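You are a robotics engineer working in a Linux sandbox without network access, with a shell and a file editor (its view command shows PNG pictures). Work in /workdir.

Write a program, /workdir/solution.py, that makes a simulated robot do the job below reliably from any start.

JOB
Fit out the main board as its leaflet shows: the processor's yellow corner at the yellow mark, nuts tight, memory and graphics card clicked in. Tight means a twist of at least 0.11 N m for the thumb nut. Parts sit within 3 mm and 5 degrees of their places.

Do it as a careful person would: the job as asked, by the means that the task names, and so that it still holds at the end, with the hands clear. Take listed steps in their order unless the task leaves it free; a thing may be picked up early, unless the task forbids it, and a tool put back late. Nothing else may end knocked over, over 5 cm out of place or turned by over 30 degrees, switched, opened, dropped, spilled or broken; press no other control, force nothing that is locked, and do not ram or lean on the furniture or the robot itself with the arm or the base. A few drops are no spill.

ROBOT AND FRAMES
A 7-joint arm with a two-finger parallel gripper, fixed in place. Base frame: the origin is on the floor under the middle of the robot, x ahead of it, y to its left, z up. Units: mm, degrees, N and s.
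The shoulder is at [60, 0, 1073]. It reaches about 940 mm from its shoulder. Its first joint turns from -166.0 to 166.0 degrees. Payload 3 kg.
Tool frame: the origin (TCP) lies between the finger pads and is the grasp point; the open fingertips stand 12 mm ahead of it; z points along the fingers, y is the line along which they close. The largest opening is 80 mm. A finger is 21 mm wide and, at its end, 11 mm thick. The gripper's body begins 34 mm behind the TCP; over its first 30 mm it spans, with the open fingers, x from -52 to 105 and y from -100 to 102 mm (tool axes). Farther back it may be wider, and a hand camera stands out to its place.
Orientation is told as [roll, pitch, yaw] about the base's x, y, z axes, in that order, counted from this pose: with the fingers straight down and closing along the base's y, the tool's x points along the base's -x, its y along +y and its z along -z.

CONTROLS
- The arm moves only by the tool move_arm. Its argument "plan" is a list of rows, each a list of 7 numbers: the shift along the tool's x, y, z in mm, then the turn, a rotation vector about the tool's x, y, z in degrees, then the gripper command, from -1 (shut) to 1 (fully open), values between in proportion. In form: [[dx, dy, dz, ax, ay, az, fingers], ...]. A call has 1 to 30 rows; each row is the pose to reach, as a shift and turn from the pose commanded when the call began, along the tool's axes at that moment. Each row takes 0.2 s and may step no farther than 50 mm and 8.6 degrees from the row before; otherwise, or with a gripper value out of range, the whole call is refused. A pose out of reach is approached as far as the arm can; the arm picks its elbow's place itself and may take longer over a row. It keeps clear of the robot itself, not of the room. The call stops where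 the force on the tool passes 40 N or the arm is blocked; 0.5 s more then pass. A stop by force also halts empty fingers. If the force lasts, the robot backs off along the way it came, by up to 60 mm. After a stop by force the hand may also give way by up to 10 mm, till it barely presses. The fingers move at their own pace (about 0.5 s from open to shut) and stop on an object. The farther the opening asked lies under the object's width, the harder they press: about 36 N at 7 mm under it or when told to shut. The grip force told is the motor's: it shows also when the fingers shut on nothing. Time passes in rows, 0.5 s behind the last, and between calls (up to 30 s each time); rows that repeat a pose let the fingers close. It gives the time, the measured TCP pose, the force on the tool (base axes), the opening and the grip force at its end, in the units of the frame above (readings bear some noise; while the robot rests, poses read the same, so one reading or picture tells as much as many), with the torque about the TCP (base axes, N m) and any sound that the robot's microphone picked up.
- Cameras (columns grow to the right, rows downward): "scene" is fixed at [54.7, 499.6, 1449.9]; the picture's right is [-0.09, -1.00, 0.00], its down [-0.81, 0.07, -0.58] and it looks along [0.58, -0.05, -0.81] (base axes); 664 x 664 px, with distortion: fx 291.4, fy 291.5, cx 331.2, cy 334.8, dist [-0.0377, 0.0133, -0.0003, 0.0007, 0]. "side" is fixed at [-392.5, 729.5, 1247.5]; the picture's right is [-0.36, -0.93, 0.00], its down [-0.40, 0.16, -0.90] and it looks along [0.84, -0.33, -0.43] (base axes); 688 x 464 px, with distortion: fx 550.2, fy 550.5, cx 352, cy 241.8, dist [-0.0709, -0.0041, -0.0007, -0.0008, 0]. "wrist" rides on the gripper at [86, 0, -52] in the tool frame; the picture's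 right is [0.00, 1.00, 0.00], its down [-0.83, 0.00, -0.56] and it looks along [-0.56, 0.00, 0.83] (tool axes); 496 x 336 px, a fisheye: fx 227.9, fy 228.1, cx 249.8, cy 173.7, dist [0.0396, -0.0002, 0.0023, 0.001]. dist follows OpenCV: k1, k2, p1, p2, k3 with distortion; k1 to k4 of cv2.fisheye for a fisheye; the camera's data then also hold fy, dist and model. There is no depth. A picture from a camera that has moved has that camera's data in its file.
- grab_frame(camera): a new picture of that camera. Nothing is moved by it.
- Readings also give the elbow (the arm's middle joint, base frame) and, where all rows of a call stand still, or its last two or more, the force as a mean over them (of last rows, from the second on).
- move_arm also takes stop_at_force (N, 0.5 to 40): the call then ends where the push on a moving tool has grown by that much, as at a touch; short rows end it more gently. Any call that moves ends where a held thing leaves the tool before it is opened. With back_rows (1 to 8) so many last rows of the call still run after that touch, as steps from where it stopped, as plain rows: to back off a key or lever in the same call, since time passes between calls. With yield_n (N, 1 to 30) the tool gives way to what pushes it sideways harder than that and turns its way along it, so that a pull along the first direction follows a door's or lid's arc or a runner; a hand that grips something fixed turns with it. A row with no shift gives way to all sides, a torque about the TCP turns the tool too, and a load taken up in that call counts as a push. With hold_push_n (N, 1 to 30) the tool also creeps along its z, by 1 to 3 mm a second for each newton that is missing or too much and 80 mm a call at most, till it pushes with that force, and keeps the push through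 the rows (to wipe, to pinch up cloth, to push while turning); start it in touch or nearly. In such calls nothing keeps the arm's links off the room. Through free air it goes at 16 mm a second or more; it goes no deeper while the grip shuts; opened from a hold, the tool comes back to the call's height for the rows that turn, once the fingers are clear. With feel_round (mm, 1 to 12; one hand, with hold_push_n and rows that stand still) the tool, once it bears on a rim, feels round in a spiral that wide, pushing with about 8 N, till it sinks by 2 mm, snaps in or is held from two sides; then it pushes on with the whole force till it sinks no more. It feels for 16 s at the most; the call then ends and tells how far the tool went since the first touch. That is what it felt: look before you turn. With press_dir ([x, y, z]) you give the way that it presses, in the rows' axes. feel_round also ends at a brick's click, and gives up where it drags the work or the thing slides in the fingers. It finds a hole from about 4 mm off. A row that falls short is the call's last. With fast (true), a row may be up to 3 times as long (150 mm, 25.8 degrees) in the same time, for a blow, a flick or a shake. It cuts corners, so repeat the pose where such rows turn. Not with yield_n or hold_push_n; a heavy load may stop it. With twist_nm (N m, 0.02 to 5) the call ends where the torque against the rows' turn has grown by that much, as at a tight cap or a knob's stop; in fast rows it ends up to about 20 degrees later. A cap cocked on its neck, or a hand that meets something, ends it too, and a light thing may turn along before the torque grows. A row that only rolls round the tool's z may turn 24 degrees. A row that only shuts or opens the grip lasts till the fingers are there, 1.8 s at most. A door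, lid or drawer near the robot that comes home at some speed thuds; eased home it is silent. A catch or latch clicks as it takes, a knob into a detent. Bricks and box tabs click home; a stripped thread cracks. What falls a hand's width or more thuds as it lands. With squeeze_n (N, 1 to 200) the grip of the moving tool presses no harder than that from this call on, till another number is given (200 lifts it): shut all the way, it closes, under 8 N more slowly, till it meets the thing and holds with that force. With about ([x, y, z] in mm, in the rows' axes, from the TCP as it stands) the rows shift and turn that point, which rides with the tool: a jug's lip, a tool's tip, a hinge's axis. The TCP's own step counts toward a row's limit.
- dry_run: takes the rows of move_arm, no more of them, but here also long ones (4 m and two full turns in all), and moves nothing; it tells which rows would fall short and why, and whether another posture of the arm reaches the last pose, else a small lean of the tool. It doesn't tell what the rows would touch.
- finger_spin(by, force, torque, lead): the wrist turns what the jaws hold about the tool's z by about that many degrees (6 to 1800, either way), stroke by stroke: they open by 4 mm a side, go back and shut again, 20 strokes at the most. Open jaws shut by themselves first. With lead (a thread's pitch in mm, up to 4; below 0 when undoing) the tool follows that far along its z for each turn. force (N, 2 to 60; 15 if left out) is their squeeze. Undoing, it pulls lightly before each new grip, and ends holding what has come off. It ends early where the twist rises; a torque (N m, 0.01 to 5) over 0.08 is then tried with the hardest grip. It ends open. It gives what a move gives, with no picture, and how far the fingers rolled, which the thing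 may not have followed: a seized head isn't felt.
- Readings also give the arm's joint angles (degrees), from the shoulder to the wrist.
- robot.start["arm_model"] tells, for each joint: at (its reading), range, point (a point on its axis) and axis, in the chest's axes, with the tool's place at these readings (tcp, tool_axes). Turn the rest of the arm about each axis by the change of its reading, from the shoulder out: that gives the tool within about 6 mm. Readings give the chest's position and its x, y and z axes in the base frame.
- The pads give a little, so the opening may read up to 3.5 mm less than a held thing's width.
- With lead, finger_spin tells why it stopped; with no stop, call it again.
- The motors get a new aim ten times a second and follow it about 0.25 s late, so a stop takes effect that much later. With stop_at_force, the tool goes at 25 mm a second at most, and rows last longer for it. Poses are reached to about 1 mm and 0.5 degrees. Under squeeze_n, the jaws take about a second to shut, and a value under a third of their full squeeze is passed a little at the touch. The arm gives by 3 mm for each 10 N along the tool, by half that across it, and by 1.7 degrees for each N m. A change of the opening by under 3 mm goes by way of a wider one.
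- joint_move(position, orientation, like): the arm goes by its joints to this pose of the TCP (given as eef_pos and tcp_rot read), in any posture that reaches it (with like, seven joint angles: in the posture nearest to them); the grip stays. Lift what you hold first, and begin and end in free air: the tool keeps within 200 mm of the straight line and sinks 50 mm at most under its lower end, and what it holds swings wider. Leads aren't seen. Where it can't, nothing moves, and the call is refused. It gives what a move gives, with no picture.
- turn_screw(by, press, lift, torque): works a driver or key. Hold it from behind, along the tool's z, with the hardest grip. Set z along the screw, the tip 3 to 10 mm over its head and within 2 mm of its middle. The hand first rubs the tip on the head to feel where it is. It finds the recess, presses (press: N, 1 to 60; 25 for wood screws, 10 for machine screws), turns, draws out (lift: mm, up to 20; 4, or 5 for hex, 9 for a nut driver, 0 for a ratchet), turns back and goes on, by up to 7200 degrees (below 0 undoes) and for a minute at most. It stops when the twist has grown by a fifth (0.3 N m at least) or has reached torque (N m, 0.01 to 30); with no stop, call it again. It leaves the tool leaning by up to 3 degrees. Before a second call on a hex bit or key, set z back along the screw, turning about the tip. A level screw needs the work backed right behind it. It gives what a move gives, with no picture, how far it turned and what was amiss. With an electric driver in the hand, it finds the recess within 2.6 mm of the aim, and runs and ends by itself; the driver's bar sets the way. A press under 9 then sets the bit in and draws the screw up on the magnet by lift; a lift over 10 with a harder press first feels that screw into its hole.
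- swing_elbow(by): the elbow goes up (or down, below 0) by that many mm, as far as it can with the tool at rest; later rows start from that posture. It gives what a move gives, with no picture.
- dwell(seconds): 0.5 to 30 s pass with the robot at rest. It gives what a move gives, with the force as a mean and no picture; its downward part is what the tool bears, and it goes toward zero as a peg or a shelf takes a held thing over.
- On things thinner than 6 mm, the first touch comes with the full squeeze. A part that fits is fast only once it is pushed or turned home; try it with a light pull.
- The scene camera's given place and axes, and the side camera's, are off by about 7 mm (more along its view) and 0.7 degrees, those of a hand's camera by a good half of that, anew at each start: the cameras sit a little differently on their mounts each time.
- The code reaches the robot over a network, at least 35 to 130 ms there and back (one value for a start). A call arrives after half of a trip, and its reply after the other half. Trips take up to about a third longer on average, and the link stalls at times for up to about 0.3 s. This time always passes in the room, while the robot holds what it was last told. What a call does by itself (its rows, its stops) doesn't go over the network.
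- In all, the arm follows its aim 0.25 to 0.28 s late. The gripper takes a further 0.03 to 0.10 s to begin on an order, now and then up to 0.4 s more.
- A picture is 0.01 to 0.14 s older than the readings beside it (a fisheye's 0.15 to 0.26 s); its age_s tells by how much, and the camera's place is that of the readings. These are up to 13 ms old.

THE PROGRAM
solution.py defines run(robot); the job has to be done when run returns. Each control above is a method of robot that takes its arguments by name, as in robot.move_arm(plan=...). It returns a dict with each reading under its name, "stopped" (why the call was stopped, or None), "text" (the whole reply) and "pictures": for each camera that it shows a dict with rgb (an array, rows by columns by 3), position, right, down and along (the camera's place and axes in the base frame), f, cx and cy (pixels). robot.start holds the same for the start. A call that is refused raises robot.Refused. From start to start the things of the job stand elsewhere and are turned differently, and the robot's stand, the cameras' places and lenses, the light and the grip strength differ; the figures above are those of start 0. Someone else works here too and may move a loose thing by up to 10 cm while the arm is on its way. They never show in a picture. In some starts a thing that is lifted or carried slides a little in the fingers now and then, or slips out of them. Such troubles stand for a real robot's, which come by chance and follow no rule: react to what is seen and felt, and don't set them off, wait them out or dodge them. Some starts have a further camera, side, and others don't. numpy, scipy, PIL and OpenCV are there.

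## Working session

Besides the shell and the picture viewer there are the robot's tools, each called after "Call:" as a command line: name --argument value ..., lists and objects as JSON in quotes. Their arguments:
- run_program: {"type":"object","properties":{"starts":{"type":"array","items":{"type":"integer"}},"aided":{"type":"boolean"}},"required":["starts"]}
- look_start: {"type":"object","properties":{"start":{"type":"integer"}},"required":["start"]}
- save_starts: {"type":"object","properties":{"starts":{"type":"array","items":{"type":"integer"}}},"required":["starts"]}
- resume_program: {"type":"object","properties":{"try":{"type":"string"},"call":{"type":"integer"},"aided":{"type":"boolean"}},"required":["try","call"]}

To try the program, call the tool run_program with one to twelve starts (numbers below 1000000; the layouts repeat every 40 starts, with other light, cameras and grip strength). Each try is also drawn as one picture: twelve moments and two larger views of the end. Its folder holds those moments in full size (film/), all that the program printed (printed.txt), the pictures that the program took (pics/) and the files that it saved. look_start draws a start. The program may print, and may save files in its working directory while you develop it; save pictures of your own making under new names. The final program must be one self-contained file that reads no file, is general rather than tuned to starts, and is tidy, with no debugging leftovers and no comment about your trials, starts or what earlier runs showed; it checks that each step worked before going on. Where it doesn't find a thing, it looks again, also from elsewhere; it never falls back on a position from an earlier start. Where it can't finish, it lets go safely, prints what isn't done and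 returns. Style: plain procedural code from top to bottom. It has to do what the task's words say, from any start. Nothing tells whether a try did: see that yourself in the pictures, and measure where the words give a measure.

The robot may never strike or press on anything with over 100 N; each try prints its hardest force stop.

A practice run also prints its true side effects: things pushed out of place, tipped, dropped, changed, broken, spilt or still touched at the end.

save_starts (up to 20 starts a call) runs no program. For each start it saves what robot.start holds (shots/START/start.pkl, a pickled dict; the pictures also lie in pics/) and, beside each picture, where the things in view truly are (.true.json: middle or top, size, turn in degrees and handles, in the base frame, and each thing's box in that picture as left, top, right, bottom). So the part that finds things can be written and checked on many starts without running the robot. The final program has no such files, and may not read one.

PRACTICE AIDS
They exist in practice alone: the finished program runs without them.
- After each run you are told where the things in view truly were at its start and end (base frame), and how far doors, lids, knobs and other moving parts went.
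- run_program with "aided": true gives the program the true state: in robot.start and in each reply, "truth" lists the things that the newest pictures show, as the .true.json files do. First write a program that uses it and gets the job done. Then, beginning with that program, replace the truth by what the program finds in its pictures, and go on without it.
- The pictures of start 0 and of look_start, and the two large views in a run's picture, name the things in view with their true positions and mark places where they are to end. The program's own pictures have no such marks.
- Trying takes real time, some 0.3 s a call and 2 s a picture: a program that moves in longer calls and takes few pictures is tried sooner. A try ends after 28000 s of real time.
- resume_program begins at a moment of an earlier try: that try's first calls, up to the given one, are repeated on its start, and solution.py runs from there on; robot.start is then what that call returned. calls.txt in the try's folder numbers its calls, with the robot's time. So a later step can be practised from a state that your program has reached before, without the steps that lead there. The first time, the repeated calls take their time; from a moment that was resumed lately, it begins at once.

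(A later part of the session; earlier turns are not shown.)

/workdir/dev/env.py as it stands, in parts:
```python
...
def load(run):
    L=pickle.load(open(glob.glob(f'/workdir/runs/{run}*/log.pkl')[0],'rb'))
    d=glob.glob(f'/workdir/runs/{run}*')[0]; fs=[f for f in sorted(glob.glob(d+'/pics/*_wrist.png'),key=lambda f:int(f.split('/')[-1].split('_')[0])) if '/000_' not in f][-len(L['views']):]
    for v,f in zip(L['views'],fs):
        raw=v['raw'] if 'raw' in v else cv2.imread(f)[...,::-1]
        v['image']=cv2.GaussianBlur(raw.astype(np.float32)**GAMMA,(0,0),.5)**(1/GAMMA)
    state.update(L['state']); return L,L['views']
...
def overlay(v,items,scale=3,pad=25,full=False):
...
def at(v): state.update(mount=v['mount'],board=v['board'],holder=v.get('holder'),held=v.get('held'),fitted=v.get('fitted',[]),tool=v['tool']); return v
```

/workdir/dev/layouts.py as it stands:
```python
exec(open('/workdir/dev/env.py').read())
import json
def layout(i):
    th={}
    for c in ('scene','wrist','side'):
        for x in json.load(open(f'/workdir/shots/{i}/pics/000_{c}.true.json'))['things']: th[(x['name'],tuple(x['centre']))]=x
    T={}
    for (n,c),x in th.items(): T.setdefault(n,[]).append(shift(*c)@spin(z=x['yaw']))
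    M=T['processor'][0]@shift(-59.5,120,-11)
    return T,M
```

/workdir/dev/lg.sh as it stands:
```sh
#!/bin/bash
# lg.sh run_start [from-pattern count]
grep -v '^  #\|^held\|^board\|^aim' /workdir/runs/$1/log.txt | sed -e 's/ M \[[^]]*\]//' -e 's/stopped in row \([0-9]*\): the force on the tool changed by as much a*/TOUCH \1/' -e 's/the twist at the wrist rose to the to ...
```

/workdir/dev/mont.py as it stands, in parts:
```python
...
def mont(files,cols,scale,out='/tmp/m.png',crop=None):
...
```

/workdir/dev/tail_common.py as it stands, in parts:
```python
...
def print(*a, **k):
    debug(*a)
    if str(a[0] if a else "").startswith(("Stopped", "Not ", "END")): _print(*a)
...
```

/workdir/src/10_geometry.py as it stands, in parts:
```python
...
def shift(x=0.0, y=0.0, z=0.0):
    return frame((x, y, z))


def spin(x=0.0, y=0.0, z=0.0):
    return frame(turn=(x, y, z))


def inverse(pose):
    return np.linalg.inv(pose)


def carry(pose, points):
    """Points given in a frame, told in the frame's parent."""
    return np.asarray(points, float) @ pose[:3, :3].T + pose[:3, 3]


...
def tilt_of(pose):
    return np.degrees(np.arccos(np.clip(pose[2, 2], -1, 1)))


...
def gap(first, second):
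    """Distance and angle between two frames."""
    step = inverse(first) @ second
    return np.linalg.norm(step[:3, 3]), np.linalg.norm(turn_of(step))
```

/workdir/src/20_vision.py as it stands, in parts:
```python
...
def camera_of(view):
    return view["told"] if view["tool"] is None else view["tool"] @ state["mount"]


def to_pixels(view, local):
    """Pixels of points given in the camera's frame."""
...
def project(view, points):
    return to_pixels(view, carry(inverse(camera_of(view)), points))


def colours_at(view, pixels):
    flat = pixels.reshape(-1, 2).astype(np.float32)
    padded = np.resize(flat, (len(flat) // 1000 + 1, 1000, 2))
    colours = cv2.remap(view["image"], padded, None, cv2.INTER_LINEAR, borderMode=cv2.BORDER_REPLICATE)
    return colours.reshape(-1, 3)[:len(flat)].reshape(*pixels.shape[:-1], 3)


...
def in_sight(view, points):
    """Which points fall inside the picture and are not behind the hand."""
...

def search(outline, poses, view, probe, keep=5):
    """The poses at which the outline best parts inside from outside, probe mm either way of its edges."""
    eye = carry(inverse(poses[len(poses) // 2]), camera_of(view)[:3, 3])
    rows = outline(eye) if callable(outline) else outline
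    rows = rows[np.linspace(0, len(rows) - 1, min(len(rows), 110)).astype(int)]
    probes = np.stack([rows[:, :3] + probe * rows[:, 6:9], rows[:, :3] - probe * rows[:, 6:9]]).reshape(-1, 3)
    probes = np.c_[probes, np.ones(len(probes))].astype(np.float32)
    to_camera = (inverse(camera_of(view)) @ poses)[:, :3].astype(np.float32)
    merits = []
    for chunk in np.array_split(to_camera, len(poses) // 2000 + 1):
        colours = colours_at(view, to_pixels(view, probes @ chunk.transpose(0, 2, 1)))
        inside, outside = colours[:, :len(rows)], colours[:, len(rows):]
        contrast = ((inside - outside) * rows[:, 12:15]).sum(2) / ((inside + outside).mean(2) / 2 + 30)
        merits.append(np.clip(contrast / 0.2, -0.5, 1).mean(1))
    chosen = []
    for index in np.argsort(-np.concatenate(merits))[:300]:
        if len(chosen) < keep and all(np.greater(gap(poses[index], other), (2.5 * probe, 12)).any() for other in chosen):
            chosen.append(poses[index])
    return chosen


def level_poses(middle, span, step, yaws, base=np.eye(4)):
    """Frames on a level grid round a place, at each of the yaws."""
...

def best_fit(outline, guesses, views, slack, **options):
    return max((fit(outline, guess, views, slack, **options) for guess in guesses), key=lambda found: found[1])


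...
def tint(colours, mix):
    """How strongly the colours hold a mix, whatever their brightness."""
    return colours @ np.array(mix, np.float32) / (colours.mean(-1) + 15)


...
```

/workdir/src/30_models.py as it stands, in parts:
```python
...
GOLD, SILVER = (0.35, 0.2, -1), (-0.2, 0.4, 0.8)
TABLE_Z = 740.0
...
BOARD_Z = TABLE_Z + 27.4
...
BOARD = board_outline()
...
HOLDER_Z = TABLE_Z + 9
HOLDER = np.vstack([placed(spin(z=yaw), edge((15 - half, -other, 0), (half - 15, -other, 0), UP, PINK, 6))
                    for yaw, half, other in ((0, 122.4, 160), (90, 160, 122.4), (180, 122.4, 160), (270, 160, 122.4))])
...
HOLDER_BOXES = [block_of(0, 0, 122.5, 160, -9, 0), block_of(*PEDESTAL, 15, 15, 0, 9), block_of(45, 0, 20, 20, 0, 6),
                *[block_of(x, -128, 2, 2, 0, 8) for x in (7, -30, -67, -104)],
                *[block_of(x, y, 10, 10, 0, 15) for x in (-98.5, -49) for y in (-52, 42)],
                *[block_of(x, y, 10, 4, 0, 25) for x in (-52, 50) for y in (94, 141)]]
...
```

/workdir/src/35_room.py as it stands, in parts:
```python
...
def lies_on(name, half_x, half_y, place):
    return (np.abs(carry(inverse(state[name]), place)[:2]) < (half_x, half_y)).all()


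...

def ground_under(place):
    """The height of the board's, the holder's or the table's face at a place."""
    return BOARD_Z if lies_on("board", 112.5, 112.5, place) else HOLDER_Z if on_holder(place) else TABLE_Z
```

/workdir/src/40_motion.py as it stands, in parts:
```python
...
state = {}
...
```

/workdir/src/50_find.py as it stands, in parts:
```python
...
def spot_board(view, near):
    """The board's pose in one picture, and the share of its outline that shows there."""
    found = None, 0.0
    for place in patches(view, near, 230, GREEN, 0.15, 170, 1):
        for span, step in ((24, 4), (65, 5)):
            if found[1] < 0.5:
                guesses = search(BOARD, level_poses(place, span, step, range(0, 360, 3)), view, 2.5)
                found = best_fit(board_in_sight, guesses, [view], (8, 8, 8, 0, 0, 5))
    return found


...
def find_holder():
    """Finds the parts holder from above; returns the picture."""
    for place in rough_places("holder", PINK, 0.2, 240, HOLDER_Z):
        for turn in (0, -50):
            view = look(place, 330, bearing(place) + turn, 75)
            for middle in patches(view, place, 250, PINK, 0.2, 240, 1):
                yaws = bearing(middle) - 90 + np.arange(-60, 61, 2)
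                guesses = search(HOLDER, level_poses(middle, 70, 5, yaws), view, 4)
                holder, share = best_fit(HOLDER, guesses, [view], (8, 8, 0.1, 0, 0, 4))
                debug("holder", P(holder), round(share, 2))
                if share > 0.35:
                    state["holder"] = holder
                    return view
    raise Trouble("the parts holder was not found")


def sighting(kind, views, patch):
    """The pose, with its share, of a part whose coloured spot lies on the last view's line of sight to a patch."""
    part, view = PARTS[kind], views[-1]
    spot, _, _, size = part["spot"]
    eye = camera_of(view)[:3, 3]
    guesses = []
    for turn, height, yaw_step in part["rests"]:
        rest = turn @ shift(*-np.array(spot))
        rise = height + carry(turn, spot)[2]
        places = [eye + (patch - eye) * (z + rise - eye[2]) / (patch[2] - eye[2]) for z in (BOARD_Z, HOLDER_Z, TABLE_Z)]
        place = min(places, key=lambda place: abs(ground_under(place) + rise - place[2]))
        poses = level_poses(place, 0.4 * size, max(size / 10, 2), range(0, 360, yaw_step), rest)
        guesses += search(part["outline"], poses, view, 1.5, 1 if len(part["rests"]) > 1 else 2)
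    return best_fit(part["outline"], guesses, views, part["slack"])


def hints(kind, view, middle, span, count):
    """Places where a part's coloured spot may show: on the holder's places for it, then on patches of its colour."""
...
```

```bash
cd /workdir && for s in 35 6; do dev/lg.sh 019_start$s | head -24; done; dev/lg.sh 019_start26 | grep -v '^spin\|^fitted' | tail -42 | head -24;  dev/lg.sh 019_start36 | grep -v '^spin\|^fitted' | tail -48 | head -34
```

```text
calibrated (579.06 547.89 766.57 | yaw 39.56 tilt 0.00) [ 86.75   1.18 -59.82]
holder (341.38 724.59 749.00 | yaw -44.80 tilt 0.00) 0.42
survey 
   graphics card (423.47 806.73 804.87 | yaw -44.61 tilt 0.99) 0.89 
   memory stick (303.19 754.07 769.42 | yaw -45.07 tilt 0.03) 0.87 
   water block (428.99 674.35 760.88 | yaw -31.24 tilt 2.73) 0.84 
   thumb nut (188.84 812.42 747.98 | yaw 15.78 tilt 90.01) 0.83 
   thumb nut (280.06 657.43 761.99 | yaw -180.00 tilt 179.99) 0.81 
   thumb nut (236.93 587.15 753.01 | yaw 180.00 tilt 179.99) 0.81 
   processor (299.17 595.79 761.70 | yaw -44.58 tilt 0.06) 0.80 
   memory stick (267.77 788.96 769.46 | yaw -44.51 tilt 0.02) 0.76 
   thumb nut (121.95 713.90 752.99 | yaw -180.00 tilt 179.99) 0.67
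===== processor
drag board [-31.71 -31.93   0.  ] 202
TROUBLE the board cannot be reached
 t 46.8 F [0.21, 0.05, 0.31] w 79.9 0.1 |  
holder (341.53 724.19 749.00 | yaw -44.78 tilt 0.00) 0.4
survey 
   memory stick (302.92 753.10 769.39 | yaw -44.98 tilt 0.01) 0.90 
   graphics card (423.70 806.38 804.74 | yaw -44.59 tilt 0.95) 0.89 
   thumb nut (278.45 657.78 762.00 | yaw -180.00 tilt 179.99) 0.82 
   memory stick (268.10 788.66 769.49 | yaw -44.85 tilt 0.01) 0.79 
   thumb nut (190.84 808.63 752.97 | yaw -0.00 tilt 0.02) 0.78 
   processor (299.64 595.45 759.03 | yaw -44.53 tilt 0.02) 0.77 
calibrated (627.08 442.75 767.22 | yaw 43.03 tilt 0.00) [ 86.35   2.51 -51.03]
holder (332.93 673.16 749.00 | yaw -49.25 tilt 0.00) 0.48
survey 
   thumb nut (260.72 631.13 762.01 | yaw 180.00 tilt 179.99) 0.92 
   graphics card (421.24 749.26 805.51 | yaw -49.19 tilt 0.79) 0.92 
   memory stick (296.84 705.98 769.38 | yaw -49.03 tilt 0.01) 0.85 
   thumb nut (304.69 653.38 762.01 | yaw -180.00 tilt 179.99) 0.85 
   water block (433.95 572.99 756.02 | yaw -39.48 tilt 9.01) 0.84 
   processor (280.92 548.18 759.11 | yaw -49.29 tilt 0.06) 0.82 
   memory stick (264.25 743.84 769.52 | yaw -48.76 tilt 0.01) 0.76 
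   thumb nut (195.51 528.30 752.99 | yaw 0.00 tilt 0.01) 0.72 
   thumb nut (185.61 623.64 761.97 | yaw 0.00 tilt 0.01) 0.71 
   thumb nut (266.47 548.53 762.00 | yaw 180.00 tilt 179.99) 0.48
===== processor
drag board [-15.15 -13.06   0.  ] 203
TROUBLE the board cannot be reached
 t 52.9 F [0.35, -0.21, 0.5] w 80.0 0.0 |  
holder (332.61 673.63 749.00 | yaw -49.25 tilt 0.00) 0.48
survey 
   graphics card (420.70 749.01 806.00 | yaw -49.28 tilt 0.68) 0.92 
   thumb nut (256.96 631.85 762.00 | yaw -180.00 tilt 179.99) 0.87 
   water block (433.41 573.48 756.41 | yaw 140.66 tilt 9.39) 0.86 
   thumb nut (303.88 653.79 762.00 | yaw -180.00 tilt 179.99) 0.84 
   memory stick (296.63 706.17 769.40 | yaw -49.09 tilt 0.02) 0.83 
holder (412.42 653.76 748.99 | yaw -44.85 tilt 0.00) 0.56
survey 
   memory stick (374.18 683.48 769.53 | yaw -45.07 tilt 0.01) 0.93 
   graphics card (494.82 735.94 805.62 | yaw -44.95 tilt 0.77) 0.83 
   memory stick (339.04 719.33 769.51 | yaw -44.85 tilt 0.02) 0.80 
   thumb nut (349.72 798.21 753.01 | yaw -0.00 tilt 0.02) 0.80
see thumb nut (349.42 798.85 752.96 | yaw -0.00 tilt 0.03) [0.71, 0.68, 0.68]
grasp thumb nut 170 (-1.88 -3.26 17.34 | -145.57 -84.04 -25.67) tool (347.55 795.59 770.30 | yaw -120.00 tilt 19.98)
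TROUBLE the arm was stopped on its way
 t 1199.2 F [0.7, 0.5, 0.1] w 26.9 0.2 |  {'out of reach, approached as far as the arm can': 'row 5 (row 5: the arm is stretched; short by 4.0 mm and 3.0 degrees)'}
holder (412.24 653.71 748.99 | yaw -44.87 tilt 0.00) 0.55
survey 
   memory stick (374.22 683.47 769.40 | yaw -44.97 tilt 0.03) 0.90 
   graphics card (494.53 735.26 806.24 | yaw -45.05 tilt 0.93) 0.89 
   thumb nut (349.24 797.80 753.00 | yaw -0.00 tilt 0.02) 0.84 
   memory stick (338.86 719.05 769.42 | yaw -44.98 tilt 0.02) 0.82
see thumb nut (349.13 798.52 752.96 | yaw -0.00 tilt 0.03) [0.71, 0.68, 0.69]
grasp thumb nut 165 (-1.88 -3.26 17.34 | -145.57 -84.04 -25.67) tool (347.26 795.26 770.30 | yaw -120.00 tilt 19.98)
TROUBLE the arm was stopped on its way
 t 1226.8 F [-0.4, 0.0, -1.2] w 26.7 0.0 |  {'out of reach, approached as far as the arm can': 'row 5 (row 5: the arm is stretched; short by 4.0 mm and 3.0 degrees)'}
holder (412.51 654.13 748.98 | yaw -44.85 tilt 0.00) 0.54
survey 
   memory stick (374.13 683.52 769.52 | yaw -44.83 tilt 0.00) 0.92 
   graphics card (494.74 735.69 806.28 | yaw -44.98 tilt 0.94) 0.88 
see memory stick (352.81 714.20 769.42 | yaw -42.37 tilt 0.02) [0.77]
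grasp memory stick 1 (0.00 0.00 17.00 | 127.28 -127.28 -0.00) tool (352.80 714.21 786.42 | yaw 47.63 tilt 0.02)
see memory stick (352.84 715.22 768.67 | yaw -42.59 tilt 0.15) [0.73]
shut t 1315.7 F [0.73, -1.08, 0.47] w 6.6 26.9 |  
down (-0.24 0.18 8.71 | 0.34 0.02 0.42) t 1335.6 F [-1.2, 0.3, 0.1] w 6.6 27.3 | TOUCH 6 
lean (-0.03 0.40 3.71 | 0.14 -0.18 0.12) t 1337.7 F [-2.97, 0.39, 5.05] w 6.6 27.3 |  
   heard snap t 1339.9
press (0.53 0.25 -1.19 | 0.14 -0.18 0.12) t 1339.9 F [-5.54, -0.95, 12.13] w 6.6 27.4 |  {'heard': 'snap'}
press (0.88 0.31 -1.29 | 0.14 -0.18 0.12) t 1342.1 F [-9.44, -3.05, 20.94] w 6.6 27.1 |  
===== graphics card
holder (429.00 653.07 748.99 | yaw -42.62 tilt 0.00) 0.61
drag holder [-57.53 -62.58   0.  ] 1
dragged t 1377.8 F [2.36, 2.44, 0.21] w 29.8 26.8 |  
see graphics card (452.13 676.60 806.45 | yaw -43.05 tilt 1.27) [0.75]
grasp graphics card 5 (-8.00 0.00 36.00 | 0.00 180.00 0.00) tool (445.95 681.33 842.50 | yaw -43.05 tilt 1.27)
see graphics card (452.37 677.19 804.22 | yaw -43.11 tilt 0.29) [0.76]
shut t 1400.7 F [0.55, -0.28, 0.45] w 36.7 26.9 |  
slid? 0.52 0.62
slid? 0.54 0.61
slid? 0.55 0.59
slid? 0.52 0.58
down (-0.36 -0.33 0.38 | -0.06 -0.04 0.00) t 1433.6 F [0.1, -0.1, -2.1] w 36.7 26.7 | TOUCH 15 
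   heard snap t 1435.8
press (-0.46 -0.82 -0.69 | 0.14 -0.24 0.10) t 1435.8 F [-1.41, -2.91, 8.82] w 36.7 27.2 |  {'heard': 'snap'}
press (-0.20 -0.89 -0.75 | 0.14 -0.54 0.10) t 1438.0 F [-4.45, -4.79, 17.57] w 36.7 26.9 |  
holder (372.16 591.66 748.99 | yaw -43.22 tilt 0.00) 0.68
drag holder [57.3 61.5 -0. ] 1
dragged t 1467.7 F [-0.9, -0.5, 0.7] w 30.3 27.5 | TOUCH 9 
TROUBLE the holder did not slide
 t 1470.6 F [0.19, -0.06, 0.22] w 40.3 0.0 |  
Traceback (most recent call last):
  File "solution.py", line 1494, in run
    try: trial(robot)
         ~~~~~^^^^^^^
```

```bash
cd /workdir && dev/lg.sh 019_start16 | grep -v '^spin\|^fitted' | head -90 | cut -c1-150; for s in 15 13; do dev/lg.sh 019_start$s | grep  -A1 'TROUBLE\|turn nut\|^drag\|^lean\|^feel\|slid'| cut -c1-150; done
```

```text
calibrated (717.21 458.87 767.71 | yaw -118.97 tilt 0.00) [ 91.09   0.84 -57.51]
holder (481.28 647.42 748.99 | yaw -42.75 tilt 0.00) 0.46
survey 
   graphics card (560.40 734.59 804.50 | yaw -42.68 tilt 0.56) 0.93 
   thumb nut (307.05 772.29 753.01 | yaw -0.00 tilt 0.02) 0.87 
   thumb nut (416.65 585.99 762.02 | yaw -0.00 tilt 0.02) 0.87 
   thumb nut (324.52 580.97 761.97 | yaw 0.00 tilt 0.01) 0.80 
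   memory stick (441.75 676.49 769.45 | yaw -42.57 tilt 0.02) 0.78 
   processor (443.91 517.62 761.69 | yaw -41.91 tilt 0.07) 0.77 
   memory stick (404.92 710.84 769.46 | yaw -42.37 tilt 0.02) 0.76 
   water block (550.77 619.95 764.84 | yaw 136.18 tilt 7.14) 0.69 
   thumb nut (-66.71 927.83 748.00 | yaw 43.94 tilt 90.00) 0.62 
   thumb nut (719.30 173.62 752.93 | yaw 0.00 tilt 0.00) 0.55 
   thumb nut (674.54 556.95 775.38 | yaw 42.62 tilt 90.02) 0.53 
   thumb nut (751.76 323.99 780.36 | yaw 0.00 tilt 0.00) 0.47
===== processor
drag board [-54.3  -58.75   0.  ] 3
dragged t 99.4 F [6.8, 7.74, -0.17] w 17.4 25.8 |  
see processor (444.45 516.74 761.61 | yaw -42.56 tilt 0.28) [0.82]
grasp processor 1 (0.00 0.00 10.50 | 127.28 -127.28 -0.00) tool (444.41 516.71 772.11 | yaw 47.44 tilt 0.28)
see processor (444.25 517.41 760.85 | yaw -42.39 tilt 0.67) [0.84]
shut t 128.4 F [0.16, -0.03, 0.26] w 38.1 26.2 |  
slid? 0.57 0.58
down (-0.05 0.01 0.08 | -0.13 -0.12 0.09) t 149.1 F [0.1, -0.3, 0.1] w 38.1 26.2 | TOUCH 8 
===== water block
see water block (549.59 618.89 766.33 | yaw 136.67 tilt 10.33) [0.83]
grasp water block 9 (0.00 3.31 12.54 | 118.71 118.71 -16.68) tool (548.88 618.18 779.26 | yaw 46.69 tilt 5.67)
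see water block (549.61 618.93 766.36 | yaw 136.62 tilt 10.30) [0.78]
shut t 175.8 F [0.12, -0.12, 0.05] w 49.6 25.6 |  
slid? 0.65 0.66
down (-0.54 0.01 0.59 | 0.00 0.06 -0.02) t 190.3 F [-1.0, -1.1, -2.2] w 49.6 26.0 | TOUCH 15 
===== thumb nut
see thumb nut (416.20 586.30 761.96 | yaw 0.00 tilt 0.01) [0.74, 0.71, 0.69]
grasp thumb nut 0 (0.00 0.00 18.00 | 109.58 -142.80 -0.00) tool (416.20 586.30 779.96 | yaw 75.00 tilt 0.01)
see thumb nut (416.20 586.72 761.86 | yaw 0.00 tilt 0.05) [0.76, 0.73, 0.73]
shut t 218.0 F [0.08, 0.02, -0.11] w 14.5 26.2 |  
down (0.23 0.07 4.67 | -0.07 -0.06 -0.02) t 240.1 F [-0.3, 0.0, -0.9] w 14.5 26.9 | TOUCH 9 
===== thumb nut
see thumb nut (325.22 580.83 761.89 | yaw 0.01 tilt 0.04) [0.76, 0.73, 0.73]
grasp thumb nut 0 (0.00 0.00 18.00 | 127.28 -127.28 -0.00) tool (325.23 580.82 779.89 | yaw 90.01 tilt 0.04)
see thumb nut (325.27 580.84 761.79 | yaw 0.01 tilt 0.07) [0.73, 0.7, 0.7]
shut t 493.5 F [0.01, 0.12, 0.13] w 14.6 25.7 |  
down (-0.06 0.60 4.21 | -0.24 0.01 0.02) t 509.9 F [-0.3, -0.2, 0.9] w 14.5 26.0 | TOUCH 10 
===== thumb nut
see thumb nut (306.85 772.18 752.97 | yaw 0.00 tilt 0.02) [0.74, 0.71, 0.71]
grasp thumb nut 57 (0.74 -2.75 17.63 | -134.84 103.47 17.75) tool (307.59 769.43 770.60 | yaw 105.00 tilt 15.01)
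see thumb nut (307.07 772.13 752.93 | yaw 0.00 tilt 0.06) [0.79, 0.76, 0.76]
shut t 748.5 F [-0.16, -0.06, 0.11] w 14.5 26.2 |  
turn nut 15 -15 8 (441.39 582.16 762.00 | yaw -24.92 tilt 0.07) tool (440.51 579.79 779.17 | yaw 80.00 tilt 14.95)
set down (0.27 -0.16 -0.41 | 0.17 0.05 -0.10) t 761.0 F [0.0, -0.7, -0.1] w 14.6 25.9 | TOUCH 9 
see thumb nut (440.81 581.87 761.92 | yaw -24.90 tilt 0.07) [0.71, 0.64, 0.68]
grasp thumb nut 0 (0.00 0.00 18.00 | 142.80 -109.58 0.00) tool (440.79 581.87 779.92 | yaw 80.10 tilt 0.07)
see thumb nut (440.83 582.27 761.80 | yaw -24.87 tilt 0.10) [0.74, 0.7, 0.71]
shut t 780.8 F [-0.11, -0.25, -0.11] w 14.5 26.2 |  
down (-0.05 0.36 4.17 | -0.01 -0.00 -0.37) t 805.2 F [0.2, 0.2, -0.1] w 14.5 26.4 | TOUCH 9 
===== thumb nut
see thumb nut (-56.03 945.87 747.97 | yaw 22.28 tilt 90.01) [0.1, 0.32, 0.33]
TROUBLE the thumb nut is no longer where it was seen
 t 1100.5 F [-0.14, -0.09, 0.03] w 34.2 0.0 |  
holder (480.85 647.66 748.99 | yaw -42.40 tilt 0.00) 0.47
survey 
   graphics card (560.27 734.75 804.58 | yaw -42.60 tilt 0.70) 0.94 
   memory stick (404.41 710.30 769.49 | yaw -42.50 tilt 0.01) 0.79 
   memory stick (442.00 676.78 769.48 | yaw -42.46 tilt 0.02) 0.78 
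   thumb nut (-67.88 929.26 747.98 | yaw -136.87 tilt 90.00) 0.60 
   thumb nut (363.56 505.34 753.00 | yaw -180.00 tilt 179.99) 0.49 
   thumb nut (793.18 317.49 752.93 | yaw -0.00 tilt 0.01) 0.49 
   thumb nut (-149.03 1026.38 747.99 | yaw 0.00 tilt 90.00) 0.48 
   thumb nut (42.41 1045.11 747.99 | yaw -160.77 tilt 89.99) 0.47
see thumb nut (-72.62 948.55 748.02 | yaw -22.61 tilt 90.01) [0.13, 0.21, 0.24]
TROUBLE the thumb nut is no longer where it was seen
 t 1166.7 F [-0.22, 0.15, 0.17] w 80.1 0.0 |  
holder (481.10 647.29 748.99 | yaw -42.47 tilt 0.00) 0.47
survey 
   graphics card (560.48 734.25 804.46 | yaw -42.69 tilt 0.45) 0.93 
   memory stick (441.85 676.12 769.37 | yaw -42.33 tilt 0.02) 0.82 
   memory stick (404.80 710.06 769.49 | yaw -42.41 tilt 0.01) 0.78 
   thumb nut (-66.15 928.68 753.02 | yaw -180.00 tilt 180.00) 0.58 
   thumb nut (42.31 1045.54 748.02 | yaw -162.43 tilt 89.99) 0.50 
   thumb nut (793.57 316.95 752.95 | yaw -0.00 tilt 0.01) 0.47 
   thumb nut (623.67 503.15 780.43 | yaw 180.00 tilt 179.99) 0.46
see thumb nut (-56.48 945.06 748.01 | yaw -157.47 tilt 90.00) [0.18, 0.26, 0.31]
TROUBLE the thumb nut is no longer where it was seen
 t 1231.3 F [-0.42, 0.06, -0.01] w 80.1 0.0 |  
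holder (480.78 647.45 748.99 | yaw -42.46 tilt 0.00) 0.49
survey 
   graphics card (560.34 734.46 804.38 | yaw -42.74 tilt 0.48) 0.94 
   memory stick (441.76 676.39 769.40 | yaw -42.50 tilt 0.03) 0.82 
   memory stick (404.43 710.23 769.50 | yaw -42.44 tilt 0.02) 0.76 
   thumb nut (-67.30 928.85 747.96 | yaw -136.05 tilt 90.00) 0.63 
drag board [-24.31 -25.18   0.  ] 1
dragged t 73.1 F [5.26, 7.78, -0.16] w 18.7 22.4 |  
see processor (470.86 458.59 761.01 | yaw -44.17 tilt 0.47) [0.82]
--
slid? 0.61 0.76
down (0.10 -0.05 0.42 | 0.11 -0.09 0.06) t 134.8 F [-0.4, -0.2, -0.2] w 39.5 22.4 | TOUCH 8 
--
turn nut -160 50 150 (540.84 489.48 760.86 | yaw -71.97 tilt 110.00) tool (538.60 490.13 765.66 | yaw 160.00 tilt 49.81)
set down (-0.34 -0.48 0.62 | 0.02 -0.11 0.06) t 705.9 F [-0.7, -1.3, 1.6] w 14.7 22.2 | TOUCH 9 
--
turn nut -90 0 108 (469.53 523.60 756.98 | yaw -102.73 tilt 90.39) tool (474.64 518.53 764.04 | yaw 140.00 tilt 0.00)
set down (-0.08 -0.03 -0.06 | 0.20 0.10 0.10) t 746.5 F [0.3, 0.0, 0.5] w 14.5 22.1 | TOUCH 9 
--
turn nut 42 -39 31 (469.92 460.24 771.23 | yaw 150.00 tilt 2.96) tool (465.24 452.01 783.36 | yaw 60.00 tilt 39.00)
set down (0.14 -0.33 0.09 | 0.24 0.20 -0.08) t 794.2 F [0.7, -0.1, 0.9] w 14.6 21.8 | TOUCH 9 
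--
lean (0.10 -0.24 4.65 | -0.13 0.12 0.01) t 831.1 F [-0.42, -2.49, 2.34] w 14.9 22.1 |  
spin {'by': 1440.0, 'force': 20, 'torque': 0.08} (0.30 -0.06 18.85 | 0.05 -1.13 144.44) t 909.4 F [-0.09, -0.12, -0.03] w 24.6 0.0 |  {rolled: '1220.0
--
lean (-0.28 -0.08 3.90 | -0.05 -0.12 -0.03) t 1367.1 F [-5.48, -1.47, 5.85] w 6.7 21.8 |  
   heard snap t 1369.3
--
drag holder [-52.1  -53.95   0.  ] 1
dragged t 1406.2 F [2.7, 3.0, 0.63] w 30.1 21.5 |  
see graphics card (544.04 618.38 807.63 | yaw -44.65 tilt 1.55) [0.73]
--
slid? 0.52 0.68
down (0.65 -0.36 1.19 | 0.06 0.10 0.23) t 1451.4 F [0.1, 2.0, -2.7] w 37.1 22.0 | TOUCH 15 
--
drag holder [50.9 52.  -0. ] 1
dragged t 1499.0 F [-0.86, -1.74, 0.8] w 29.7 21.7 |  
END real 985 cpu 74 {'grab_frame': (84, 120), 'move_arm': (328, 355), 'finger_spin': (17, 414)} fitted 9
drag board [-14.92 -13.32   0.  ] 2
dragged t 69.9 F [7.48, 4.67, 0.0] w 17.4 45.1 |  
see processor (392.85 530.19 761.77 | yaw -48.46 tilt 0.17) [0.83]
--
slid? 0.6 0.6
down (-0.06 -0.11 0.32 | -0.31 -0.03 -0.16) t 116.5 F [-0.4, 0.2, 0.6] w 38.7 44.4 | TOUCH 7 
--
TROUBLE the thumb nut is no longer where it was seen
 t 163.8 F [-0.27, 0.42, 0.0] w 59.5 0.1 |  
--
TROUBLE the thumb nut is no longer where it was seen
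 t 955.1 F [0.52, 0.41, 0.46] w 33.0 0.1 |  
--
drag holder [-14.91 -13.33   0.  ] 1
dragged t 1262.8 F [3.28, 2.93, 0.52] w 29.6 45.1 |  
see memory stick (393.04 676.10 769.59 | yaw -48.72 tilt 0.04) [0.78]
--
slid? 0.67 0.72
down (0.19 0.66 7.16 | -0.00 0.03 -0.14) t 1355.4 F [1.6, 0.5, 0.0] w 6.2 45.5 | TOUCH 8 
lean (-0.26 0.81 3.66 | -0.10 -0.07 -0.14) t 1357.5 F [-2.58, -2.01, 6.33] w 6.2 44.5 |  
   heard snap t 1359.7
--
drag holder [-56.   -49.89   0.  ] 1
dragged t 1397.1 F [3.11, 2.7, 1.18] w 29.7 45.1 |  
see graphics card (462.60 671.03 807.22 | yaw -49.31 tilt 1.26) [0.76]
--
drag holder [70.4 60.6 -0. ] 1
dragged t 1473.1 F [0.01, -0.88, 0.35] w 29.4 45.2 |  
END real 1002 cpu 77 {'grab_frame': (96, 134), 'move_arm': (311, 348), 'finger_spin': (20, 414)} fitted 9
```

View /workdir/runs/019_start36/film.png

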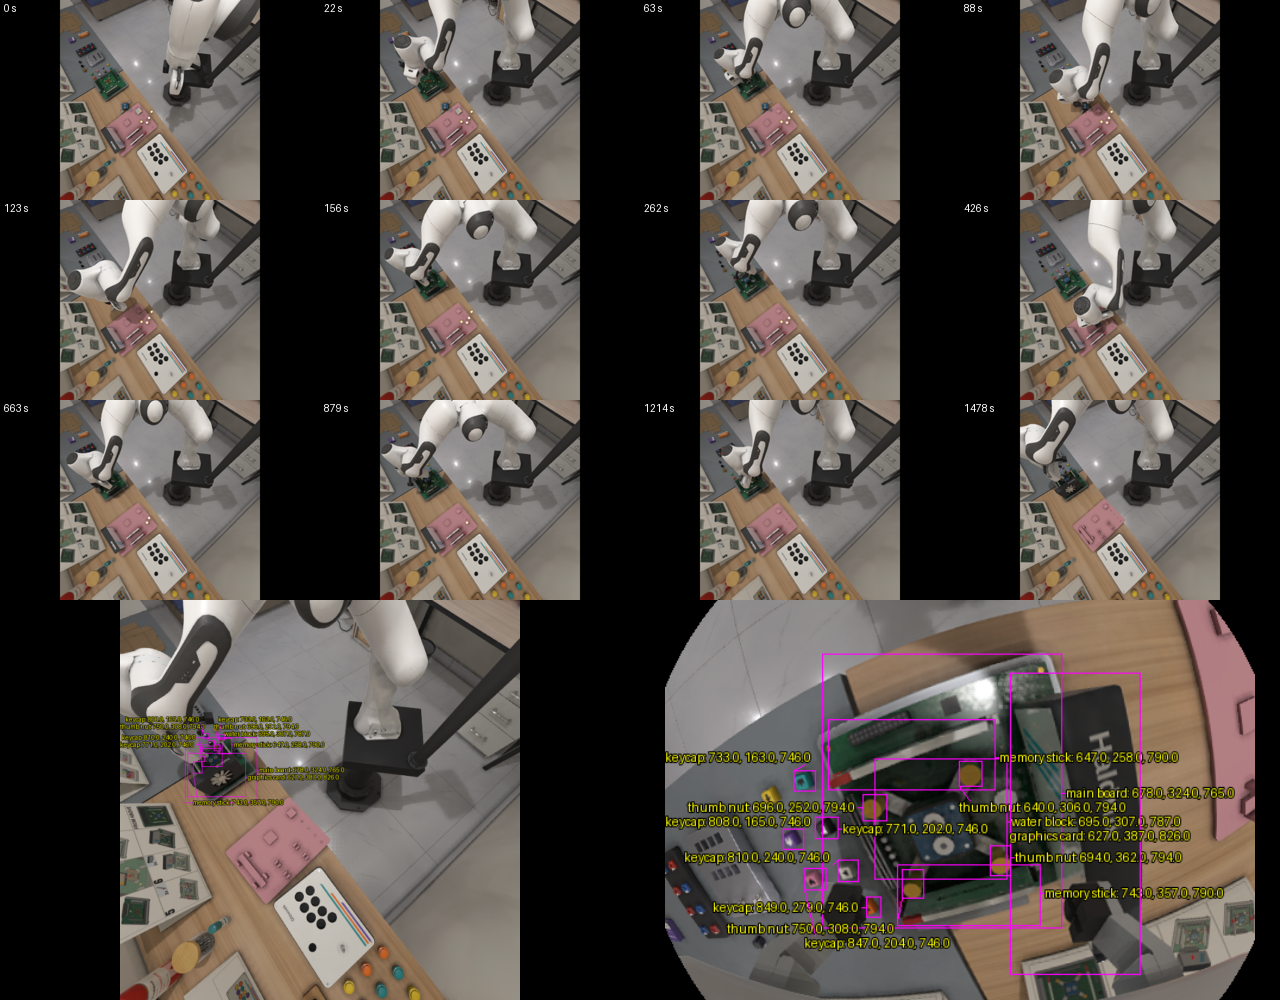

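```bash
cd /workdir && tail -12 runs/019_start36/calls.txt | cut -c1-400; grep -n 'dragged' runs/019_start36/log.txt | cut -c1-400; dev/lg.sh 019_start13 | grep -B3 -A3 TROUBLE | cut -c1-150
```

```text
403 1460.1 s move_arm
404 1462.1 s move_arm
405 1464.1 s move_arm
406 1465.3 s move_arm
407 1467.7 s move_arm
408 1469.0 s move_arm
409 1470.6 s move_arm
410 1471.8 s move_arm
411 1473.7 s move_arm
412 1477.0 s move_arm
413 1477.1 s grab_frame
414 1478.4 s move_arm
278:dragged t 1377.8 F [2.36, 2.44, 0.21] M [0.23, 0.14, -0.34] w 29.8 26.8 |  
317:dragged t 1467.7 F [-0.9, -0.5, 0.7] M [0.36, 0.06, 0.46] w 30.3 27.5 | stopped in row 9: the force on the tool changed by as much a 
fitted? water block (-0.62 -0.46 0.17 | -0.02 0.04 -0.00) 0.89
===== thumb nut
see thumb nut (136.36 771.57 748.01 | yaw -143.65 tilt 90.00) [0.0, 0.23, 0.29]
TROUBLE the thumb nut is no longer where it was seen
 t 163.8 F [-0.27, 0.42, 0.0] w 59.5 0.1 |  
holder (442.33 656.85 748.99 | yaw -48.20 tilt 0.00) 0.55
survey 
--
fitted? thumb nut (0.11 0.10 -0.04 | 0.04 -0.20 0.00) 0.8
===== thumb nut
see thumb nut (654.57 457.84 775.40 | yaw -154.65 tilt 90.00) [0.29, 0.27, 0.39]
TROUBLE the thumb nut is no longer where it was seen
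 t 955.1 F [0.52, 0.41, 0.46] w 33.0 0.1 |  
holder (442.31 656.54 748.99 | yaw -48.21 tilt 0.00) 0.59
survey 
```

```bash
cd /workdir && python3 - <<'EOF'
s=open('src/20_vision.py').read()
a=s.index('def search('); b=s.index('def best_fit')
s=s[:a]+'''def search(outline, middle, span, step, turns, view, probe, keep=5):
    """Of the turns on a level grid round a place: the poses at which the outline best parts inside from outside."""
    offsets = np.arange(-span, span + 0.01, step)
    places = np.array([(x, y, 0) for x in offsets for y in offsets]) + middle
    camera, merits = camera_of(view), []
    for turn in turns:
        rows = outline(carry(inverse(turn), camera[:3, 3] - middle)) if callable(outline) else outline
        rows = rows[np.linspace(0, len(rows) - 1, min(len(rows), 110)).astype(int)]
        probes = carry(turn, rows[:, :3] + probe * np.array([1, -1])[:, None, None] * rows[:, 6:9])
        local = (probes @ camera[:3, :3])[:, None] + carry(inverse(camera), places)[:, None]
        inside, outside = colours_at(view, to_pixels(view, local.astype(np.float32)))
        contrast = ((inside - outside) * rows[:, 12:15]).sum(2) / ((inside + outside).mean(2) / 2 + 30)
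        merits.append(np.clip(contrast / 0.2, -0.5, 1).mean(1))
    chosen = []
    for index in np.argsort(-np.concatenate(merits))[:300]:
        pose = shift(*places[index % len(places)]) @ turns[index // len(places)]
        if len(chosen) < keep and all(np.greater(gap(pose, other), (2.5 * probe, 12)).any() for other in chosen):
            chosen.append(pose)
    return chosen


def yawed(yaws, pose=np.eye(4)):
    return [spin(z=yaw) @ pose for yaw in yaws]


'''+s[b:]
open('src/20_vision.py','w').write(s)
s=open('src/50_find.py').read()
s=s.replace('search(BOARD, level_poses(place, span, step, range(0, 360, 3)), view, 2.5)','search(BOARD, place, span, step, yawed(range(0, 360, 3)), view, 2.5)')
s=s.replace('search(HOLDER, level_poses(middle, 70, 5, yaws), view, 4)','search(HOLDER, middle, 70, 5, yawed(yaws), view, 4)')
s=s.replace('''        poses = level_poses(place, 0.4 * size, max(size / 10, 2), range(0, 360, yaw_step), rest)
        guesses += search(part["outline"], poses, view, 1.5, 1 if len(part["rests"]) > 1 else 2)
''','''        guesses += search(part["outline"], place, 0.4 * size, max(size / 10, 2), yawed(range(0, 360, yaw_step), rest),
                          view, 1.5, 1 if len(part["rests"]) > 1 else 2)
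''')
open('src/50_find.py','w').write(s)
s=open('src/35_room.py').read()
a=s.index('def ground_under')
s=s[:a]+'''def ground_under(place):
    """The height of the face that a thing at this place would rest on."""
    if lies_on("board", 112.5, 112.5, place):
        return BOARD_Z
    spot = carry(inverse(state["holder"]), place)[:2]
    tops = [high[2] for low, high in HOLDER_BOXES[:3] if (spot > low[:2]).all() and (spot < high[:2]).all()]
    return HOLDER_Z + max(tops) if tops else TABLE_Z
'''
open('src/35_room.py','w').write(s)
s=open('src/50_find.py').read()
s=s.replace('''        places = [eye + (patch - eye) * (z + rise - eye[2]) / (patch[2] - eye[2]) for z in (BOARD_Z, HOLDER_Z, TABLE_Z)]
''','''        places = [eye + (patch - eye) * (z + rise - eye[2]) / (patch[2] - eye[2]) for z in levels]
''').replace('''    guesses = []
    for turn, height''','''    levels = [BOARD_Z, *(HOLDER_Z + high[2] for _, high in HOLDER_BOXES[1:3]), HOLDER_Z, TABLE_Z]
    guesses = []
    for turn, height''')
open('src/50_find.py','w').write(s)
EOF
cat > dev/nutset.py <<'EOF'
exec(open('/workdir/dev/layouts.py').read())
def nuts_of(i):
    out={}
    for c in ('scene','wrist','side'):
        for x in json.load(open(f'/workdir/shots/{i%40}/pics/000_{c}.true.json'))['things']:
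            if x['name']=='thumb nut': out[tuple(x['centre'])]=shift(*x['centre'])@spin(z=x['yaw'])@spin(x=x['tilt'])
    return list(out.values())
def first_survey(run):
    L,V=load(run); out=[]
    for v in V:
        if 'pick_up' in v['tag'] or 'fetch' in v['tag']: break
        if 'survey' in v['tag']: out.append(v)
    h=[v['holder'] for v in V if v['holder'] is not None][0]
    for v in out: v['holder']=h
    return out
RUNS=['019_start%d'%i for i in (2,15,16,26,35,36,6,13)]+['018_start26']
EOF
cat > /tmp/n1.py <<'EOF'
exec(open('/workdir/dev/nutset.py').read())
ims=[];rows=[]
for run in RUNS[:8]:
    N=nuts_of(int(run.split('start')[1]))
    for v in first_survey(run):
        at(v); eye=camera_of(v)[:3,3]; mid=eye+camera_of(v)[:3,2]*(eye[2]-769)/-camera_of(v)[2,2]
        hit=set(); t=time.time()
        for p in hints('thumb nut',v,mid,270,7):
            pose,sh=sighting('thumb nut',[v],p); d=[gap(n,pose)[0] for n in N]; k=int(np.argmin(d)); ok=d[k]<12
            if ok: hit.add(k)
            rng=np.linalg.norm(pose[:3,3]-eye)
            pts=carry(pose,[(x,y,z) for x in (-3,3) for y in (-3,3) for z in (4,9)]+[(0,0,-3),(0,0,-8)]); col=colours_at(v,project(v,pts))
            rows.append((ok,sh,rng,d[k],abs(tilt_of(pose)-tilt_of(N[k])),*np.median(col,0),np.median(tint(col,GOLD))))
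            if (not ok and sh>0.45): ims.append(cv2.resize(overlay(v,[(nut_outline,pose)],4,10),(110,110)))
        vis=[k for k,n in enumerate(N) if in_sight(v,n[None,:3,3]).all() and np.abs(n[:2,3]-mid[:2]).max()<270]
        print(run,v['n'],'vis',len(vis),'missed',[(k,round(np.linalg.norm(N[k][:3,3]-eye))) for k in vis if k not in hit],'t %.1f'%(time.time()-t))
R=np.array(rows,float); np.save('/tmp/R.npy',R)
print('true'); print(R[R[:,0]==1][:,1:][np.argsort(R[R[:,0]==1][:,1])][:25])
print('false'); print(R[R[:,0]==0][:,1:][np.argsort(-R[R[:,0]==0][:,1])][:25])
print('wrong rest',((R[:,0]==1)&(R[:,4]>20)).sum(),'of',(R[:,0]==1).sum())
mont(ims,10,1)
EOF
python3 /tmp/n1.py
```

```text
019_start2 5 vis 4 missed [(3, 320)] t 2.5
019_start2 6 vis 4 missed [] t 2.8
019_start2 7 vis 3 missed [] t 2.9
019_start2 8 vis 4 missed [] t 2.8
019_start2 9 vis 3 missed [] t 2.9
019_start2 10 vis 3 missed [] t 2.8
019_start15 5 vis 4 missed [(0, 307), (2, 307), (3, 326)] t 2.8
019_start15 6 vis 4 missed [(2, 217), (3, 234)] t 3.0
019_start15 7 vis 3 missed [] t 3.0
019_start15 8 vis 4 missed [] t 2.8
019_start16 5 vis 4 missed [] t 2.9
019_start16 6 vis 4 missed [] t 2.9
019_start16 7 vis 4 missed [] t 2.9
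019_start16 8 vis 4 missed [(1, 230)] t 2.7
019_start16 9 vis 3 missed [] t 2.9
019_start16 10 vis 3 missed [] t 3.0
019_start16 11 vis 4 missed [] t 2.9
019_start16 12 vis 4 missed [(3, 250)] t 2.8
019_start16 13 vis 0 missed [] t 2.5
019_start26 5 vis 4 missed [(2, 309)] t 2.1
019_start26 6 vis 4 missed [(2, 220)] t 2.7
019_start26 7 vis 4 missed [] t 2.8
019_start35 5 vis 3 missed [(2, 316)] t 1.7
019_start35 6 vis 4 missed [(2, 235), (3, 218)] t 2.6
019_start35 7 vis 4 missed [] t 2.8
019_start36 5 vis 4 missed [] t 2.1
019_start36 6 vis 4 missed [(2, 219)] t 2.9
019_start6 5 vis 4 missed [(2, 312)] t 1.8
019_start6 6 vis 4 missed [] t 2.9
019_start6 7 vis 4 missed [] t 2.7
019_start6 8 vis 4 missed [(0, 229)] t 2.4
019_start13 5 vis 4 missed [] t 2.9
019_start13 6 vis 3 missed [] t 2.8
019_start13 7 vis 3 missed [] t 2.9
019_start13 8 vis 4 missed [(1, 230)] t 2.7
true
[[  0.36 319.02   8.37  89.99 190.22 156.11  79.42   0.1 ]
 [  0.37 237.34   1.52   0.01 222.43 183.1   87.87   0.16]
 [  0.39 277.01   2.09   0.   149.49 115.9   48.21   0.23]
 [  0.4  310.07   6.93   0.01 112.5   80.6   29.15   0.23]
 [  0.4  233.34   6.9   89.99 124.9   93.69  46.37   0.23]
 [  0.41 296.99   2.83   0.02 117.78  87.71  31.33   0.27]
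 [  0.41 233.48   8.38  89.99 178.42 146.8   60.5    0.21]
 [  0.47 254.37   1.23   0.   138.71 108.16  42.65   0.24]
 [  0.47 249.19   0.7    0.01 170.35 136.89  58.21   0.22]
 [  0.48 253.32   0.61   0.01 141.39 108.    42.27   0.28]
 [  0.49 237.99   5.15 180.   219.96 181.75  81.18   0.18]
 [  0.5  240.62   6.89 179.99 226.81 173.31  74.85   0.23]
 [  0.52 255.35   0.27   0.01 141.84 108.    41.02   0.28]
 [  0.53 237.74   0.78   0.   182.19 149.41  73.96   0.17]
 [  0.53 237.28   0.79   0.01 236.44 185.72  79.73   0.18]
 [  0.55 241.46   0.73   0.01 155.39 104.83  43.81   0.26]
 [  0.56 267.84   0.59   0.02 108.83  63.54  13.89   0.47]
 [  0.56 237.35   6.62 179.98 239.83 206.45  95.33   0.15]
 [  0.56 248.14   1.93   0.01 182.14 148.81  64.91   0.2 ]
 [  0.57 248.16   0.6    0.02 194.97 148.24  59.58   0.27]
 [  0.58 337.89   1.66   0.01 160.54 127.7   58.16   0.2 ]
 [  0.58 339.32   9.67 179.99 151.29 118.87  49.64   0.23]
 [  0.59 248.8    0.52   0.02 178.83 142.91  57.56   0.23]
 [  0.59 242.71   0.85   0.01 171.16 132.64  57.74   0.23]
 [  0.6  327.85   1.67   0.   197.7  157.59  69.95   0.17]]
false
[[  0.73 317.04 272.16  90.   204.   114.91  59.56   0.24]
 [  0.63 294.14 242.53   0.01 202.25 148.79 120.7   -0.12]
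 [  0.62 447.98 556.74  90.   181.06 149.29  49.98   0.31]
 [  0.62 452.67 405.1   90.    77.13  41.69  25.89   0.27]
 [  0.6  421.34 314.18  89.97  52.77  20.28  16.28   0.07]
 [  0.59 307.07 214.37  90.    71.28  27.27  20.73   0.23]
 [  0.59 280.78 374.47  89.99  64.39  28.88  22.75   0.07]
 [  0.58 394.1  498.     0.01 131.57 109.9   33.77   0.32]
 [  0.57 397.13 211.12  90.    67.27  21.82  13.87   0.22]
 [  0.55 333.81 276.7    0.01 189.26 132.11 132.01  -0.2 ]
 [  0.53 310.7  251.    90.01  55.08  18.21  14.9    0.16]
 [  0.53 319.73 263.02  89.98  32.57  13.48  11.28   0.14]
 [  0.52 346.79 260.47  90.02  45.17  15.21  11.24   0.15]
 [  0.52 275.83 496.53  90.   128.61 108.46  33.57   0.31]
 [  0.5  397.16 262.18  90.    45.05  30.84  22.44   0.04]
 [  0.5  391.55 311.18 179.99  69.93  24.62  16.5    0.2 ]
 [  0.5  390.38 241.1   90.    40.22  21.07  18.72  -0.05]
 [  0.47 307.29 262.67  90.    55.86  39.19  35.09   0.02]
 [  0.47 213.71  75.94 179.99 112.62 110.92 108.31  -0.37]
 [  0.47 415.88 291.87  89.99 105.24  78.69  41.71   0.11]
 [  0.47 342.97 426.27   0.   106.07  60.61  27.82   0.26]
 [  0.47 362.81 263.09  89.99  43.51  26.91  18.82   0.01]
 [  0.46 217.17  58.18 179.99 183.68 159.14 142.01  -0.26]
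 [  0.44 357.05 249.52  89.99  57.15  28.1   22.27   0.03]
 [  0.44 397.33  60.19  90.01 135.75  53.7   49.32   0.07]]
wrong rest 55 of 112
```

```bash
cd /workdir && cat > /tmp/n2.py <<'EOF'
exec(open('/workdir/dev/nutset.py').read())
ims=[]
for run in RUNS[:8]:
    N=nuts_of(int(run.split('start')[1]))
    v=at(first_survey(run)[1])
    for n in N:
        a=big(v,n[:3,3],20,4); 
        u=project(v,n[None,:3,3])[0].astype(int); im=np.pad(v['image'],((60,60),(60,60),(0,0))); u+=40
        c=cv2.resize(im[u[1]:u[1]+40,u[0]:u[0]+40],None,fx=4,fy=4,interpolation=cv2.INTER_CUBIC)
        t=np.clip((c@np.array([0,1,-1.]))/(c.mean(2)+15)*300+60,0,255).astype(np.uint8)
        ims+=[a,np.dstack([t]*3)]
mont(ims,8,1)
EOF
python3 /tmp/n2.py
```

```text
(no output)
```

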